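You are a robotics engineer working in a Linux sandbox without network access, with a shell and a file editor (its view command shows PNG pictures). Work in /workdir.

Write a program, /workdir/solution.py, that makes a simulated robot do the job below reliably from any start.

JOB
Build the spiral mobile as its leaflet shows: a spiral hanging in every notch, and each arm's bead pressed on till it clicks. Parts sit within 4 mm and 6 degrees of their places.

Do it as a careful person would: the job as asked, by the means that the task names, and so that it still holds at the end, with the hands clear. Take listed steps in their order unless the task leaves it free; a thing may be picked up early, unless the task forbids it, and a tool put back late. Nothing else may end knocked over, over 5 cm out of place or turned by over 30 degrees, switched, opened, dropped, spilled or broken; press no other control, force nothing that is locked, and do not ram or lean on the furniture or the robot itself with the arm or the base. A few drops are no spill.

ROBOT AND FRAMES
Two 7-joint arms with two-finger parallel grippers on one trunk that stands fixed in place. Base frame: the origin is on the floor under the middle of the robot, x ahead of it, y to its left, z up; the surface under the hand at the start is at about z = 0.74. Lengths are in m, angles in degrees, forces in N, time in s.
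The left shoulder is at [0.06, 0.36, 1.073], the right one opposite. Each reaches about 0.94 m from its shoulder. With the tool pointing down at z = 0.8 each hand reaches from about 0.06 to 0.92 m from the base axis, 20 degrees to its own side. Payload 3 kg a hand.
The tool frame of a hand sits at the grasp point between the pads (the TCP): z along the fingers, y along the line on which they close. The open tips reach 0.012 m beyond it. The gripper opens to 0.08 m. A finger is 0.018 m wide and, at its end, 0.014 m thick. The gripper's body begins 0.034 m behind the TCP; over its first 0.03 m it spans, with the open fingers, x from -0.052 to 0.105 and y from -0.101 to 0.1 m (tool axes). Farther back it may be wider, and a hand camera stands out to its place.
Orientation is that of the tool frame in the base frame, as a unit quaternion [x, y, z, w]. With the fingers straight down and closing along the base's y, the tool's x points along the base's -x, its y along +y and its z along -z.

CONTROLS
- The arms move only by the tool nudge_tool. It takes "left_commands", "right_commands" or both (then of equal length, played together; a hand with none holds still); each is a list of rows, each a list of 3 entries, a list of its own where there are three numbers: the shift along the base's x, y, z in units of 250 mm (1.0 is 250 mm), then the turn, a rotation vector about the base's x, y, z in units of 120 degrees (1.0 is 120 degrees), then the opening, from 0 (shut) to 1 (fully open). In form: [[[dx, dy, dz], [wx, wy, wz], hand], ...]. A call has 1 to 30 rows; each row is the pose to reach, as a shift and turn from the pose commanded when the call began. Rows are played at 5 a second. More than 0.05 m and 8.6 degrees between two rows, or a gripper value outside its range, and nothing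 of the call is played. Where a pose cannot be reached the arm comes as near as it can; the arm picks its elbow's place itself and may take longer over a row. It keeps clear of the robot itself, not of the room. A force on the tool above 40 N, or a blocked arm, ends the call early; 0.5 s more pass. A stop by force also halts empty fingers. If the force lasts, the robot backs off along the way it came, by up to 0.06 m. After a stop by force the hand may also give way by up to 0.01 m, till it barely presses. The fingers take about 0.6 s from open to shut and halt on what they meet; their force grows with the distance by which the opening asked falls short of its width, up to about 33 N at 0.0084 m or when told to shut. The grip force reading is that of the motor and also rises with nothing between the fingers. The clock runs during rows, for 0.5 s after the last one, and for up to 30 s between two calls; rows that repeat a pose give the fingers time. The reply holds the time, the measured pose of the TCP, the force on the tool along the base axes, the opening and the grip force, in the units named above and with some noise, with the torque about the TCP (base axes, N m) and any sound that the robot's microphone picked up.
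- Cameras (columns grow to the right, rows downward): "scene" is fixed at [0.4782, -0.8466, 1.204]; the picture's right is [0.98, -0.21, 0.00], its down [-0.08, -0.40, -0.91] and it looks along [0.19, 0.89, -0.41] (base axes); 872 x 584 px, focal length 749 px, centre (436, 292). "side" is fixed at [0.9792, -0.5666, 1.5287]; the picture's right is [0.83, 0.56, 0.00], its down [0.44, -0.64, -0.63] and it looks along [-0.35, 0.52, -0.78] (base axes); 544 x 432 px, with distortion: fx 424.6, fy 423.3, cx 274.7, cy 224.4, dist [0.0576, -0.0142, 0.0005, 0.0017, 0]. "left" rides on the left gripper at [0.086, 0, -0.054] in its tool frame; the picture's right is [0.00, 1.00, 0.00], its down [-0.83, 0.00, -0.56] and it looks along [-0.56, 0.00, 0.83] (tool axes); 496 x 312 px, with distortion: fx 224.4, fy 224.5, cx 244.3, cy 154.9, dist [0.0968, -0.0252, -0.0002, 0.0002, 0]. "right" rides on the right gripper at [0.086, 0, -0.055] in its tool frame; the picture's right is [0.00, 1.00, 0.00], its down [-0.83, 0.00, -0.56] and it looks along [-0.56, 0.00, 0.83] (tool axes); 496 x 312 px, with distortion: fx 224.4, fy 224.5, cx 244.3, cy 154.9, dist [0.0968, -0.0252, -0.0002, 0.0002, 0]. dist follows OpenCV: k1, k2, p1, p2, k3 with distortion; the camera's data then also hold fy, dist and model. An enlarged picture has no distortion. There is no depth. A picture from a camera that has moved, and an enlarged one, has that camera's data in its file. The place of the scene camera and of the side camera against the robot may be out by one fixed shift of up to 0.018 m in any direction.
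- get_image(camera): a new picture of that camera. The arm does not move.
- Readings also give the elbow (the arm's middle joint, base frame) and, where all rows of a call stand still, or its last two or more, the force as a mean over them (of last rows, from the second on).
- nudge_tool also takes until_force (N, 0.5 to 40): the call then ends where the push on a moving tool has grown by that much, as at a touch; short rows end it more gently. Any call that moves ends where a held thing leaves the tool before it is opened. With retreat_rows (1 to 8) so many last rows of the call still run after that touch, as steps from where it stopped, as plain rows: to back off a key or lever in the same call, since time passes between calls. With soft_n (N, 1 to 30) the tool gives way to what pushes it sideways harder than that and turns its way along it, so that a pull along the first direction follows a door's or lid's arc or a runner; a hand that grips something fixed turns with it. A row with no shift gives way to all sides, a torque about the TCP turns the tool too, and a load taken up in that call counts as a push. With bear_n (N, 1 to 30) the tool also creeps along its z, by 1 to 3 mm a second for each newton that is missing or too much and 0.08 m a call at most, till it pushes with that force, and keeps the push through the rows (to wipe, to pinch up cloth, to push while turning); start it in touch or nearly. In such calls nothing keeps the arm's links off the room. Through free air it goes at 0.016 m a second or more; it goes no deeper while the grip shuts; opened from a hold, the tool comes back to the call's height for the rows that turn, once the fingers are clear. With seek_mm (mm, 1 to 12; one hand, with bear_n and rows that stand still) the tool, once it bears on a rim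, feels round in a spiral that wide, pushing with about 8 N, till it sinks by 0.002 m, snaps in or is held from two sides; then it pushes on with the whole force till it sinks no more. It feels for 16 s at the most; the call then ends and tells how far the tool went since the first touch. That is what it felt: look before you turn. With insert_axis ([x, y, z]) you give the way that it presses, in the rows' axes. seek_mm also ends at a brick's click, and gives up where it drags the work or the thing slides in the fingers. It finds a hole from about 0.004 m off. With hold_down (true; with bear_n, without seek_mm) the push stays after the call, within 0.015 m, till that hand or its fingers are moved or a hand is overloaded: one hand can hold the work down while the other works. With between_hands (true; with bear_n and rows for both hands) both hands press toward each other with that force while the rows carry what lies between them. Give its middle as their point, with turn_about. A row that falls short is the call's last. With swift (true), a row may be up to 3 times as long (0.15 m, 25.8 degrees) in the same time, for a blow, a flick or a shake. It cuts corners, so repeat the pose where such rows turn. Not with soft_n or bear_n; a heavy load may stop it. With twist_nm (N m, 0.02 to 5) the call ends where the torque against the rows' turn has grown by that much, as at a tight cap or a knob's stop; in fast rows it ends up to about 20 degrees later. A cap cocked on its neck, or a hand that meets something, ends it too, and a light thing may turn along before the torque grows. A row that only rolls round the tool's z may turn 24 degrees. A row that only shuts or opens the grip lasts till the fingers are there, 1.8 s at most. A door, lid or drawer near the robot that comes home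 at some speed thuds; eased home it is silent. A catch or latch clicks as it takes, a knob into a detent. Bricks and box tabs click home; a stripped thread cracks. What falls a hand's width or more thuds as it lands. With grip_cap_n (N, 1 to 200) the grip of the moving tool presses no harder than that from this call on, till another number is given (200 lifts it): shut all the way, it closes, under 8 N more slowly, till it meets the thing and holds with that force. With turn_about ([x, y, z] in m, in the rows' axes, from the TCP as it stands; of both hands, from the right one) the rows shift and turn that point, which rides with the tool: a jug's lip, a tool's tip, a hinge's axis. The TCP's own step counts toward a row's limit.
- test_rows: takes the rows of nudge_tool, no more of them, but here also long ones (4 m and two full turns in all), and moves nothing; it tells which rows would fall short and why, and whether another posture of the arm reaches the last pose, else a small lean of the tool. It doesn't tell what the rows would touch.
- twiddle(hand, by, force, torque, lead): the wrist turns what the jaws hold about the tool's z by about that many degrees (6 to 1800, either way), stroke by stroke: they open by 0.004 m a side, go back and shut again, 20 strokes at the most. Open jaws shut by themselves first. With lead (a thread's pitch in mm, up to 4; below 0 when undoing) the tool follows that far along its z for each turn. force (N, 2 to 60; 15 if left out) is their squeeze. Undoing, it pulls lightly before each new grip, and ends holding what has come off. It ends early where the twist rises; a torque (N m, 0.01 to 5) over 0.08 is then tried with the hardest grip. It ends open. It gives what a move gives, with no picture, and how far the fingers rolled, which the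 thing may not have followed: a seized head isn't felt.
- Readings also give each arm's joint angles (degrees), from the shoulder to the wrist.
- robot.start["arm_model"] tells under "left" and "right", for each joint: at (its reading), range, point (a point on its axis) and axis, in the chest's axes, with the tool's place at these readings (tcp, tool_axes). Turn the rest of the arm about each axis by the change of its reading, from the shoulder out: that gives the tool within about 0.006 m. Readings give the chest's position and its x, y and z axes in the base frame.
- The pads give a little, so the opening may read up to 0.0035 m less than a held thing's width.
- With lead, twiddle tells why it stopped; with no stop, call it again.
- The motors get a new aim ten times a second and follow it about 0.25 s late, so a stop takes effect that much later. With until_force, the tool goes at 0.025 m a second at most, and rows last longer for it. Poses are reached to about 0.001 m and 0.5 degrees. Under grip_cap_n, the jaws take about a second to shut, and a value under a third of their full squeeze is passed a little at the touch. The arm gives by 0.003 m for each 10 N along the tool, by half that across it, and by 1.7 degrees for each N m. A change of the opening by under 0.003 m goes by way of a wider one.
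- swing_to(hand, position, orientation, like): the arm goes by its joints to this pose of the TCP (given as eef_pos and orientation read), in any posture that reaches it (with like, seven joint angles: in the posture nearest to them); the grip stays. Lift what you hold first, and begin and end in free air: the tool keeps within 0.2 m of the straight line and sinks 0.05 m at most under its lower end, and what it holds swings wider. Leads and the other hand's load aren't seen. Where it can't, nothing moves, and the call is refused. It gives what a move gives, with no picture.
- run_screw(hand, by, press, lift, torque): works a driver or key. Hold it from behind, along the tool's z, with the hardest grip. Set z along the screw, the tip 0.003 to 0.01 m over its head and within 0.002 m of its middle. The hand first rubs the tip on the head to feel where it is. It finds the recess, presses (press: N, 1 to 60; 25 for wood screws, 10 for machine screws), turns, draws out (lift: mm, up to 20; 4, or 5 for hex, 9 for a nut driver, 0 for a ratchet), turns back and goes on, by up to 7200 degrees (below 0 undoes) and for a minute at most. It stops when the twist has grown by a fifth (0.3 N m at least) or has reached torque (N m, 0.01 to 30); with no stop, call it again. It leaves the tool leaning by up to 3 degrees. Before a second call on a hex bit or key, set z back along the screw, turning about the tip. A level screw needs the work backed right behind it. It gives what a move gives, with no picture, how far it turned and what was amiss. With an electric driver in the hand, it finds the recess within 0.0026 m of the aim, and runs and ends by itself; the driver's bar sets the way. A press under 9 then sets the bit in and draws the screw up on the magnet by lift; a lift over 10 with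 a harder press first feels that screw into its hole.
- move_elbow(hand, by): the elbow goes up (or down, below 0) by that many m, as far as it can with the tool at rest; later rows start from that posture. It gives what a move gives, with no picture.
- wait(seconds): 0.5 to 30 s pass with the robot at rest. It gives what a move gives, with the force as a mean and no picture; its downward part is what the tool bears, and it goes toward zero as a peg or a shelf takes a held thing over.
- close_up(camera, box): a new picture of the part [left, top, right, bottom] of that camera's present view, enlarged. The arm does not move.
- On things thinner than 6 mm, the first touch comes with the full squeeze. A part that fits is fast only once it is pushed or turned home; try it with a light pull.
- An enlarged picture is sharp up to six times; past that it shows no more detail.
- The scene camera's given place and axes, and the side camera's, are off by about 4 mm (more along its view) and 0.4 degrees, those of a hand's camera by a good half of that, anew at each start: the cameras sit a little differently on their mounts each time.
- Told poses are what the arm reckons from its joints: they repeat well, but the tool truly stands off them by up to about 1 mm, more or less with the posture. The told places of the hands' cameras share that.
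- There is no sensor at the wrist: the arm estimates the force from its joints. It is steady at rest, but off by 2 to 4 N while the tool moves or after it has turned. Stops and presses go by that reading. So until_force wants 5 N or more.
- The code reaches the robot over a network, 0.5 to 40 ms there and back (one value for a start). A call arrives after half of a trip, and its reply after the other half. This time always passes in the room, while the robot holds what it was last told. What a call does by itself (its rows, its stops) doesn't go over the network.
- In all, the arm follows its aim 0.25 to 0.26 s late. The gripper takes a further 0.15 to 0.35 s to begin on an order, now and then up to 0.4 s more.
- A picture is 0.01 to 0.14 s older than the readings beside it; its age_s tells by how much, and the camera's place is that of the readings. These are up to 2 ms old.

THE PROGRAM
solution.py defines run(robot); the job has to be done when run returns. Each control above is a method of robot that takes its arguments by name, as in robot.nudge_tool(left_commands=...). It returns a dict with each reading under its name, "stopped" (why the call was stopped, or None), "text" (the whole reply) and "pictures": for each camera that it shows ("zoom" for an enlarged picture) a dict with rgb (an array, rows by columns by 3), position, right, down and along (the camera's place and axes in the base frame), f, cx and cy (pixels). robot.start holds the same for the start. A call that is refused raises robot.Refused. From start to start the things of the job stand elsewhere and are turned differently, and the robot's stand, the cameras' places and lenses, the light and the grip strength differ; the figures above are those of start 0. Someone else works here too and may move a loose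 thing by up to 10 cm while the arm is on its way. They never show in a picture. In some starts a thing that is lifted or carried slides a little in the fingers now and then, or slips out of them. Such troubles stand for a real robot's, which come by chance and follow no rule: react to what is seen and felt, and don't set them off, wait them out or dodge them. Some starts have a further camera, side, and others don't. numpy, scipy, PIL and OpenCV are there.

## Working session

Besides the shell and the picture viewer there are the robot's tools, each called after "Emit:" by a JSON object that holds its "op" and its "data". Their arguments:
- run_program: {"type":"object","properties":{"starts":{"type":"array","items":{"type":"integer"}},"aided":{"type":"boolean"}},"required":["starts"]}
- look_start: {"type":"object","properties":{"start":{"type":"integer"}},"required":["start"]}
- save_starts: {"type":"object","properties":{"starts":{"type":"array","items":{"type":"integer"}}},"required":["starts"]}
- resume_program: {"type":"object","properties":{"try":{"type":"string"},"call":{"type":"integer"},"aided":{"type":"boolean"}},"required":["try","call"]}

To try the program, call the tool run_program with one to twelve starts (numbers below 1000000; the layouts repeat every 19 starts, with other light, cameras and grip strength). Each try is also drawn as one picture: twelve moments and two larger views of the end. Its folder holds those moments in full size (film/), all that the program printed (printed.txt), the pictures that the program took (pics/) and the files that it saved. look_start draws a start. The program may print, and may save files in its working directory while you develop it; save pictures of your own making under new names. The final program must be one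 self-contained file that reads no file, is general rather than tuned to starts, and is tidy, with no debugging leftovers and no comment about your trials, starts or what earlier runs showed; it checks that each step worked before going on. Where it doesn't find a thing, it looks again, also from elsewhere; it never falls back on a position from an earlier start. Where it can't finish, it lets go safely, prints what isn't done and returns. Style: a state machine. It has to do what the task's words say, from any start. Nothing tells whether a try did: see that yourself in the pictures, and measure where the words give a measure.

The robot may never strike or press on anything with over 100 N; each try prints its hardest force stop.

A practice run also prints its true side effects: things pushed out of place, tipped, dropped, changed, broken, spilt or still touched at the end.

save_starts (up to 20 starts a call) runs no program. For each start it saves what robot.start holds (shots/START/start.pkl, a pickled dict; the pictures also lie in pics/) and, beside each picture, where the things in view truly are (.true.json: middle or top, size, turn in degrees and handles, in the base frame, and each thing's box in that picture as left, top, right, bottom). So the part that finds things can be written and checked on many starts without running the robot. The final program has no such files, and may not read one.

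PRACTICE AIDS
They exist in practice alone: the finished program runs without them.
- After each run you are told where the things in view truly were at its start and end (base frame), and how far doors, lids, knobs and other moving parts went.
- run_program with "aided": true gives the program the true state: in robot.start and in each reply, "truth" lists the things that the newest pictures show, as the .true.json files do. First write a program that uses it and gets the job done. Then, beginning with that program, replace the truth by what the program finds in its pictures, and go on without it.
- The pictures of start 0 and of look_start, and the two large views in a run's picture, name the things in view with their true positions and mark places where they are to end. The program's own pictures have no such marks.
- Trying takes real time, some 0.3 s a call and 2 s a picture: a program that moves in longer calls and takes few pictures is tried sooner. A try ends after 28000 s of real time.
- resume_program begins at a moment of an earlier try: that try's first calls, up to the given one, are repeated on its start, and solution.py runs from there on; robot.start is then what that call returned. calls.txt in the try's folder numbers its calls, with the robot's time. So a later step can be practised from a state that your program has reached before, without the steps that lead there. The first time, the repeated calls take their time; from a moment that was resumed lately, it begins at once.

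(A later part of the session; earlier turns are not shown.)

```bash
cd /workdir && wc -l src/*.py && ls dev
```

```text
   113 src/a_head.py
   210 src/b_fit.py
   109 src/c_shapes.py
   243 src/d_find.py
   151 src/d_lost.py
   437 src/e_plan.py
   326 src/f_hand.py
   132 src/g_world.py
   561 src/h_work.py
   590 src/i_steps.py
  2872 total
base.py
calib.py
calib2.py
dev.sh
drops.py
e1.py
ed.py
exp_bead.py
exp_bead2.py
exp_bias.py
exp_drag.py
exp_drop.py
exp_fault.py
exp_layover.py
exp_rec.py
exp_right.py
fake.py
fake_more.py
fits.py
fk.sh
kin.py
last.sh
layouts.pkl
layouts.py
lib.py
links.py
lint.py
maps.py
mk.sh
mont.py
mosaic.py
places.py
shots.py
showp.py
simplan.py
stuck.py
sum.sh
sups.py
tail.py
tdet.py
tex.py
tfall.py
tleaf.py
tlying.py
tpost.py
tpostfit.py
tsocket.py
why.py
worlds
```

```bash
cd /workdir && cat src/f_hand.py src/g_world.py
```

```text
# ---------------------------------------------------------------- the hands

OPEN, FREE = 0.08, 0.04
STILL = (np.zeros(3), np.zeros(3))
GRIPPED = {"post": (0.014, 0.021), "hub": (0.052, 0.060), "arm": (0.004, 0.0095), "spiral": (0.018, 0.032),
           "bead": (0.015, 0.0215)}


class Trouble(Exception):
    """Something went wrong that a fresh try may mend."""


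class Refusal(Trouble):
    """The robot declined a call, and nothing moved."""


class Slip(Trouble):
    """The held part has left the fingers."""


class Detour(Exception):
    """Something else had to be done first, and the step starts anew."""


class Link:
    """The robot with its latest readings, and a count of the clicks that it has heard."""

    def __init__(self, robot):
        self.robot, self.reading, self.clicks = robot, robot.start, 0

    def call(self, control, **arguments):
        try:
            reply = getattr(self.robot, control)(**arguments)
        except self.robot.Refused as refusal:
            raise Refusal(f"{control} was refused: {refusal}")
        if "left_eef_pos" in reply:
            self.reading = reply
        self.clicks += any(line.startswith("heard") and "snap" in line for line in reply["text"].splitlines())
        return reply


class Hand:
    """One arm with its gripper and camera. What it holds is a Thing whose pose is in the tool's frame."""

    def __init__(self, link, name, last_seen):
        start, self.last_seen = link.reading, last_seen
        self.link, self.name, self.lens = link, name, start["pictures"][name]
        self.chain = Chain(start["arm_model"][name], Pose(start["chest position"], np.array(start["chest axes"]).T))
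        self.camera = self.pose.inverse() * camera_of(self.lens)
        self.mount, self.white, self.random = Pose(), np.ones(3), np.random.default_rng(0)
        self.aim, self.held, self.taken_from, self.resting = OPEN, None, None, np.zeros((0, 4))
        self.commanded = self.pose.p

    def read(self, what):
        return np.array(self.link.reading[f"{self.name}_{what}"], float)

    @property
    def pose(self):
        return Pose(self.read("eef_pos"), Rotation.from_quat(self.read("orientation")).as_matrix())

    @property
    def load(self):
        """The held part as it stands in the room."""
        return self.held.at(self.pose * self.held.pose)

    def cargo(self):
        return body_of([self.load] if self.held else [])

    def body(self):
        return np.vstack([self.chain.body(self.read("joint angles"), self.read("opening")), self.cargo()])

    def look(self, points=None, margin=0.006, mask_fingers=True):
        """A picture from the hand's camera, enlarged around these points."""
        lens, size = self.lens, np.array(self.lens["rgb"].shape[1::-1], float)
        middle, share = size / 2, 1.0
        if points is not None:
            local = (self.pose * self.camera).inverse()(np.atleast_2d(points))
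            local = (local[:, None] + margin * corners((-1, 1), (-1, 1), (0,))).reshape(-1, 3)
            rays = np.c_[np.clip(local[:, :2] / np.maximum(local[:, 2:], 0.01), -1.2, 1.2), np.ones(len(local))]
            matrix = np.array([[lens["f"], 0, lens["cx"]], [0, lens.get("fy", lens["f"]), lens["cy"]], [0, 0, 1]])
            distortion = np.array(lens.get("dist", np.zeros(5)), float)
            pixels = cv2.projectPoints(rays, np.zeros(3), np.zeros(3), matrix, distortion)[0]
            pixels = np.clip(pixels[:, 0], 0, size)
            share = np.clip(np.max(np.ptp(pixels, axis=0) / size), 1 / 6, 1)
            middle = np.clip((pixels.min(0) + pixels.max(0)) / 2, share * size / 2, size - share * size / 2)
        box = np.clip(np.r_[middle - share * size / 2, middle + share * size / 2], 0, np.r_[size, size])
        picture = self.link.call("close_up", camera=self.name, box=box.tolist())["pictures"]["zoom"]
        # Moves go by the hand's readings, so the view takes its place from them; the picture gives finer axes.
        tool = Pose(self.pose.p, camera_of(picture).R @ self.camera.R.T)
        opening = self.read("opening") if mask_fingers else None
        return View(picture, tool * self.camera * self.mount, self.white, tool, opening)

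    def calibrate(self):
        """Finds how the camera truly sits, from the finger pads in its picture. Tells whether it could."""
        self.mount = Pose()
        views = [self.look(self.pose([0.004, side * 0.045, -0.003]), 0.018, False) for side in (1, -1)]
        x, support = fit(pad_outline, [0.0025] * 3 + [0.2] * 3, views)
        if support > 0.7:
            self.mount = Pose().stepped(x)
        return support > 0.7

    def checked(self, reply, commanded):
        """The reply of a move, unless the held part has left the fingers.

        Rows count from the commanded place, about which the reached one scatters; so that place is tracked.
        """
        lag = commanded - self.pose.p
        self.commanded = self.pose.p + lag * (0.7 if norm(lag) < 0.002 and not reply["stopped"] else 0)
        if self.held and self.read("opening") < GRIPPED[self.held.kind][0]:
            lost = self.load
            self.grip(GRIPPED[lost.kind][1] + 0.014)
            raise Slip(f"the {lost.name} slipped out of the {self.name} hand")
        return reply

    def play(self, steps, **options):
        rows = [[(np.asarray(shift) / 0.25).tolist(), (np.asarray(spin) / 120).tolist(), self.aim / OPEN]
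                for shift, spin in steps]
        reply = self.link.call("nudge_tool", **{f"{self.name}_commands": rows}, **options)
        return self.checked(reply, self.commanded + steps[-1][0])

    def step(self, shift, spin=np.zeros(3), pace=0.025, touch=None):
        """Moves on smoothly by a shift and a turn, or till it feels a touch of that force. Gives the last reply."""
        rows = max(norm(shift) / pace, norm(spin) / 4, 2)
        calls = int(np.ceil(rows / 29))
        time = np.linspace(0, 1, int(np.ceil(rows / calls)) + 1)[1:]
        steps = [(shift * share, spin * share) for share in time ** 2 * (3 - 2 * time) / calls]
        for _ in range(calls):
            reply = self.play(steps, **({"until_force": touch} if touch else {}))
            if reply["stopped"]:
                if not touch:
                    raise Trouble(f"the {self.name} hand was stopped on its way")
                break
        return reply

    def go(self, goal, pace=0.025, touch=None):
        """Goes straight to a pose. Tells whether a touch ended the way before."""
        for _ in range(3):
            shift, spin = goal.p - self.commanded, turn_of(goal.R @ self.pose.R.T)
            if norm(shift) < 0.0006 and norm(spin) < 0.6:
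                break
            if self.step(shift, spin, pace, touch)["stopped"]:
                return True
        if norm(goal.p - self.pose.p) > 0.004:
            raise Trouble(f"the {self.name} hand fell short of its aim")
        return False

    def grip(self, opening, force=200):
        if self.held:
            self.last_seen[self.held.name] = self.load.middle
        if opening != self.aim or not opening:
            self.aim, self.held = opening, None
            self.play([STILL] * (1 if opening else 3), grip_cap_n=force)

    def press(self, goal):
        """Makes for a place that lies beyond what the work allows, and then eases off till it barely presses."""
        aim, shift = goal, goal - self.commanded
        for _ in range(4):
            if self.step(shift, pace=0.0015, touch=30)["stopped"]:
                break
            shift = self.pose.p - aim
            if norm(shift) < 0.0012:
                break
            aim = self.pose.p

    def stroke(self, tool, shift):
        """Sets the shut fingertips on what lies just under this pose, and draws them along."""
        self.grip(0, 10)
        self.go(tool.shifted(Z * 0.005))
        try:
            self.step(-Z * 0.014, pace=0.001, touch=5)
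            self.step(-Z * 0.0022)
            self.step(shift, pace=0.003)
        finally:
            self.step(Z * 0.006, pace=0.001)
            self.step(Z * 0.08)

    def lay_over(self, tool):
        """Lays down a long part whose far end has swung low and touches: by an arc about that end, in a loose grip."""
        end = max((body_of([self.held.at(tool * self.held.pose)])[:, :3] - tool.p) * [1, 1, 0], key=norm)
        height = self.pose.p[2] - tool.p[2]
        length = max(norm(end) + 0.012, height)
        angles = np.linspace(np.degrees(np.arcsin(height / length)), 0, 25)
        arc = circle(tool.p + unit(end) * length, -unit(end), Z, length, angles)[0]
        self.step(Z * 0.012)
        self.go(Pose(arc[0] + Z * 0.012, tool.R))
        self.go(Pose(arc[0], tool.R), pace=0.003)
        self.play([STILL] * 3, grip_cap_n=3)
        self.play([(place - self.commanded, np.zeros(3)) for place in arc], until_force=15)
        self.play([STILL], grip_cap_n=20)

    def seek(self, direction, force, width):
        """Feels round for a hole that the held part just missed."""
        return self.play([STILL] * 5, bear_n=force, seek_mm=width, insert_axis=direction.tolist())

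    def wiggle(self, axis, width):
        """Circles ever wider about a level axis, and comes back."""
        radii = np.linspace(0.4, 1, 25)[:, None] * width
        path = circle(np.zeros(3), Z, np.cross(Z, axis), radii, np.arange(25) * 40)[0]
        self.play([(shift, np.zeros(3)) for shift in [*path, np.zeros(3)]])

    def clearance(self, q, obstacles):
        tool, links = self.chain.links(q)
        front = np.vstack([balls(tool.p, 0.013), body_of([self.held.at(tool * self.held.pose)] if self.held else [])])
        return min(hand_gap(tool, max(self.aim, self.read("opening")), obstacles), links_gap(links, obstacles),
                   gap_between(front, obstacles), np.min(front[:, 2] - front[:, 3]) - TABLE)

    def free_air(self, q, obstacles, level=0.0):
        """The lowest posture above this one and the level that is well clear of all; or else the clearest."""
        start, first = self.chain.forward(q)[0], self.clearance(q, obstacles)
        best, best_gap = q, first
        for height in np.arange(0.02, 0.27, 0.02):
            low = start.p[2] + height < level + 0.01
            q = self.chain.solve(start.shifted(Z * height), q) if best_gap < FREE or low else None
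            gap = -1 if q is None else self.clearance(q, obstacles)
            if gap < min(0.001, first - 0.003):
                break
            if gap > best_gap + 0.002 or (low and gap > FREE):
                best, best_gap = q, gap
        return best

    def detours(self, start, target):
        """Chains of postures from start to target: straight, then raised or swung out, then at random."""
        yield [start, target]
        outward = SIDE[self.name] * self.chain.axes[0, 2]
        for lift, aside in ((10, 0), (20, 0), (10, 15), (32, 0), (22, 25), (0, 25), (35, 40)):
            for stops in ((0.5,), (0.12, 0.88)):
                detour = np.array([aside * outward, -lift, 0, 0, 0, 0, 0])
                yield [start, *(start + (target - start) * stop + detour for stop in stops), target]
        for spread in np.linspace(8, 30, 150):
            stops = np.sort(self.random.random(self.random.integers(1, 3)))
            between = [start + (target - start) * stop + self.random.normal(0, spread, 7) for stop in stops]
            yield [start, *between, target]

    def carrying_ways(self, start, target, hazard):
        """Chains of postures that keep a load low and over bare table, the best first."""
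        a, b = (self.chain.forward(q)[0].p for q in (start, target))
        time = np.linspace(0, 1, 13)[:, None]
        bows = corners(np.linspace(-0.12, 0.12, 7), np.linspace(-0.12, 0.12, 5), (0, 0.05, 0.1))
        paths = [a + (b - a) * time + 4 * time * (1 - time) * bow for bow in bows]
        paths.sort(key=lambda path: hazard(path[1:]) @ np.linalg.norm(np.diff(path, axis=0), axis=1))
        for path, early in product(paths[:60], (1.0, 2.0, 0.5)):
            route = [start]
            for place, share in zip(path[1:-1], time[1:-1, 0] ** early):
                q = start + (target - start) * share
                q = self.chain.solve(Pose(place, self.chain.forward(q)[0].R), q)
                if q is None or np.max(np.abs(q - route[-1])) > 45:
                    break
                route.append(q)
            else:
                yield route + [target]

    def routes(self, target, obstacles, hazard):
        """Those ways to a posture that keep well clear of the obstacles, and after them the narrower ones."""
        start, narrow = self.read("joint angles"), []
        ends = [(self.chain.forward(q)[0].p, self.clearance(q, obstacles)) for q in (start, target)]
        needed = min([0.012] + [end_gap - 0.002 for _, end_gap in ends])
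        low_ways = self.carrying_ways(start, target, hazard) if self.held else ()
        for route in chained(low_ways, self.detours(start, target)):
            if any(self.chain.margin(q) < 6 for q in route[1:-1]):
                continue
            slack = 1.0
            for q in np.vstack([np.linspace(a, b, 2 + int(np.max(np.abs(b - a) * [3, 3, 2, 3, 1.5, 1.5, 1]) / 7))
                                for a, b in zip(route, route[1:])]):
                gap, place = self.clearance(q, obstacles), self.chain.forward(q)[0].p
                wanted = min([0.8 * FREE] + [end_gap - 0.006 + 0.2 * norm(place - end) for end, end_gap in ends])
                slack = min(slack, gap - wanted)
                if gap < min(needed, wanted):
                    break
            else:
                if slack >= 0:
                    yield route
                else:
                    narrow.append((slack, route))
        yield from (route for _, route in sorted(narrow, key=lambda found: -found[0]))

    def swing_to(self, q):
        tool = self.chain.forward(q)[0]
        reply = self.link.call("swing_to", hand=self.name, position=tool.p.tolist(), like=q.tolist(),
                               orientation=Rotation.from_matrix(tool.R).as_quat().tolist())
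        if self.checked(reply, tool.p)["stopped"]:
            raise Trouble(f"the {self.name} hand was stopped on its way")

    def swing(self, route):
        for a, b in zip(route, route[1:]):
            for q in np.linspace(a, b, 2 + int(np.max(np.abs(b - a) / [50, 40, 60, 50, 70, 60, 130])))[1:]:
                self.swing_to(q)

    def glide(self, route):
        """Follows a route slowly, by rows, and sets the elbow right where the robot has chosen another."""
        fine = np.vstack([np.linspace(a, b, 2 + int(np.max(np.abs(b - a))))[1:] for a, b in zip(route, route[1:])])
        stops, last = [], self.pose
        for q, tool in zip(fine, (self.chain.forward(q)[0] for q in fine)):
            if norm(tool.p - last.p) > 0.016 or norm(turn_of(tool.R @ last.R.T)) > 4.5:
                stops.append(q)
                last = tool
        for piece in np.array_split(stops + [fine[-1]], 1 + len(stops) // 12):
            tools = [self.chain.forward(q)[0] for q in piece]
            if self.play([(tool.p - self.commanded, turn_of(tool.R @ self.pose.R.T)) for tool in tools])["stopped"]:
                raise Trouble(f"the {self.name} hand was stopped on its way")
            if np.max(np.abs(self.read("joint angles") - piece[-1])) > 8:
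                self.swing_to(piece[-1])

    def cross_to(self, target, obstacles, hazard):
        """Takes the first clear route that the robot accepts."""
        for refused in range(8):
            routes = list(islice(self.routes(target, obstacles, hazard), refused + 1))
            if routes:
                with suppress(Refusal):
                    return self.glide(routes[-1]) if self.held else self.swing(routes[-1])
            if len(routes) <= refused:
                break
        raise Trouble(f"the {self.name} hand finds no clear way")

    def travel(self, goal, posture, obstacles, hazard):
        """Goes up into free air, over to the goal in the given posture, and down to it."""
        here, above = self.read("joint angles"), self.free_air(posture, obstacles)
        level = self.chain.forward(above)[0].p[2] if self.held else 0
        rise = self.chain.forward(self.free_air(here, obstacles, level))[0].p[2] - self.chain.forward(here)[0].p[2]
        if rise > 0.01:
            self.step(Z * rise, pace=0.015)
        self.cross_to(above, obstacles, hazard)
        self.go(goal.shifted(Z * (self.pose.p[2] - goal.p[2]) * (above is not posture)))
        if above is not posture and self.go(goal, touch=12):
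            raise Trouble(f"the {self.name} hand met something on its way down")


# ---------------------------------------------------------------- what lies where

PARTS = {"post": 1, "hub": 1, "arm": 4, "orange spiral": 4,
         **{f"{colour} {kind}": 1 for colour in COLOURS for kind in ("spiral", "bead")}}
TRUNK = balls(corners((-0.11,), (0,), np.arange(0.75, 1.6, 0.06)), 0.06)
SPINES = {"post": np.linspace(-Z * 0.08, Z * 0.08, 12), "hub": around(np.zeros(3), 0.015, 8),
          "arm": np.linspace(X * 0.012, X * 0.118, 16), "spiral": np.linspace(-X * 0.04, -X * 0.12, 12),
          "bead": around(np.zeros(3), 0.004, 6)}


class World:
    """The loose parts, the leaflet, the bare table and the mobile, as last seen."""

    def __init__(self):
        self.things, self.feet, self.leaflet, self.mobile, self.floor = [], [], None, None, Floor()
        self.last_seen, self.rack = {}, []

    def named(self, name):
        return [thing for thing in self.things if thing.name == name]

    def like(self, thing):
        """The known parts that are this very one."""
        return [old for old in self.named(thing.name) if norm(old.middle - thing.middle) < (
            0.008 if min(old.merit, thing.merit) >= SURE and thing.kind == "arm" else 0.02)]

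    def forget(self, thing):
        self.things = [old for old in self.things if old not in self.like(thing)]
        self.last_seen[thing.name] = thing.middle

    def foot(self):
        """The pose of the foot that most pictures agree on, if one was seen."""
        def votes(foot):
            agreeing = sum(norm(other.pose.p - foot.pose.p) < 0.01 for other in self.feet)
            return foot.merit + agreeing - 2 * abs(foot.pose.p[1])
        return max(self.feet, key=votes).pose if self.feet else None

    def standing(self, mobile=None):
        """The balls of the mobile, widened by its play, and of the leaflet."""
        mobile = mobile or self.mobile
        body = body_of(mobile.parts() if mobile else [])
        body[:, 3] += np.clip((body[:, 2] - TABLE - FOOT_H) * 0.04, 0, 0.006)
        return np.vstack([body, body_of([self.leaflet] if self.leaflet else [])])

    def obstacles(self, but=None, mobile=None):
        """The balls of all but this part. The arms' rack counts only for a part that doesn't lie on it."""
        things = [thing for thing in self.things if not but or thing not in self.like(but)]
        if but and gap_between(body_of([but]), body_of(self.rack)) > 0.002:
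            things += self.rack
        return np.vstack([body_of(things), self.standing(mobile), TRUNK])

    def room(self, thing, shift):
        """The distance from a lying part, if shifted so, to all other things and the table's edge."""
        there = body_of([thing]) + np.r_[shift, 0]
        return min(gap_between(there, self.obstacles(thing)), np.min(self.floor.room(there) - there[:, 3]) + 0.006)

    def can_slide(self, thing, shift):
        least = min(self.room(thing, 0 * shift) - 0.001, 0.004)
        return all(self.room(thing, shift * share) > least for share in np.linspace(0.15, 1, 6))

    def hazard(self, points):
        """How bad it would be to drop something at these points."""
        plan = body_of(self.things + self.mobile.parts()) * [1, 1, 0, 1]
        to_things = np.min(distance.cdist(points * [1, 1, 0], plan[:, :3]) - plan[:, 3], 1)
        room = np.minimum(self.floor.room(points), to_things)
        near_edge = np.clip(1 - self.floor.inland(points) / 0.08, 0, 1)
        return 1 + 6 * (points[:, 2] - TABLE) + 3 * np.clip(1 - room / 0.05, 0, 1) + 15 * near_edge ** 2

    def in_sight(self, point, eye, screens):
        if self.leaflet and behind_leaflet(self.leaflet, point, eye):
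            return False
        return not screened(point, eye, screens)[0]

    def resting_point(self, point, eye):
        """The point, drawn toward the eye till it is out of the foot and before the leaflet."""
        for far in np.arange(0, 0.1, 0.005):
            at = point + unit(eye - point) * far
            in_foot = norm((at - self.mobile.foot.p)[:2]) < FOOT_R - 0.005 and at[2] < TABLE + FOOT_H + 0.007
            if not in_foot and not (self.leaflet and behind_leaflet(self.leaflet, at, eye)):
                return at
        return point

    def unexplained(self, points):
        """Which points lie over the table and in no known part."""
        plan, free = body_of(self.things), self.floor.inland(points) > 0.002
        free[free] = np.all(distance.cdist(points[free, :2], plan[:, :2]) > plan[:, 3] + 0.003, 1)
        return free

    def take_in(self, view, mapping=False):
        """Brings the list of things up to date with a picture. Gives those that it shows."""
        classes, eye, screens = Classes(view), view.pose.p, view.screens
        if mapping:
            self.floor.add(classes)
            self.feet += [foot for foot in find_feet(classes) if self.in_sight(foot.pose.p, eye, screens)]
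        for leaflet in find_leaflets(classes):
            if self.leaflet is None or leaflet.merit > self.leaflet.merit:
                self.leaflet = leaflet
        if self.mobile and self.mobile.post:
            screens = np.vstack([screens, body_of(self.mobile.parts()[1:]) + [0, 0, 0, 0.004]])
        for thing in list(self.things):
            spine = thing.pose(SPINES[thing.kind])
            if (view.shows(spine).all() and norm(thing.middle - eye) < 0.5 and not screened(spine, eye, screens).any()
                    and classes.share(classes.grey, spine) > 0.8):
                self.forget(thing)
        seen = [thing for finder in FINDERS for thing in finder(classes)
                if 0.36 < thing.middle[0] < 1.0 and abs(thing.middle[1]) < 0.62
                and self.in_sight(thing.middle, eye, screens)]
        for thing in seen:
            same = self.like(thing)
            thing.merit *= min(1.0, 0.35 / norm(thing.middle - eye))
            if all(thing.merit > 0.8 * old.merit for old in same):
                self.things = [old for old in self.things if old not in same] + [thing]
        if self.leaflet and mapping:
            self.things = [thing for thing in self.things if not behind_leaflet(self.leaflet, thing.middle, eye)]
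        return seen

    def spots(self, thing, place):
        """Free places to lay a part, clear of the way from the foot to the given place; the nearest first."""
        others = body_of([other for other in self.things if other not in self.like(thing)])
        found, height = [], TABLE + RODS[thing.kind][2]
        for spin in {"bead": (0,), "hub": (0, 30, -30)}.get(thing.kind, range(-150, 181, 30)):
            lying = thing.at(Pose((0, 0, 0), turn(Z * spin) @ thing.pose.R))
            body = body_of([lying]) - np.r_[lying.middle, 0]
            middles = corners(np.arange(0.44, 0.8, 0.02), np.arange(-0.46, 0.47, 0.02), (height,))
            for middle in middles[self.floor.room(middles) > 0.03]:
                there = body + np.r_[middle, 0]
                if np.min(self.floor.room(there) - there[:, 3]) > 0.018 and gap_between(there, others) > 0.022:
                    spot = lying.at(lying.pose.shifted(middle - lying.middle))
                    if not in_the_way(spot, self.mobile.foot.p, place, 0.012):
                        found.append((norm(middle - thing.middle) + abs(spin) / 600, spot))
        return [spot for _, spot in sorted(found, key=lambda spot: spot[0])]
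```

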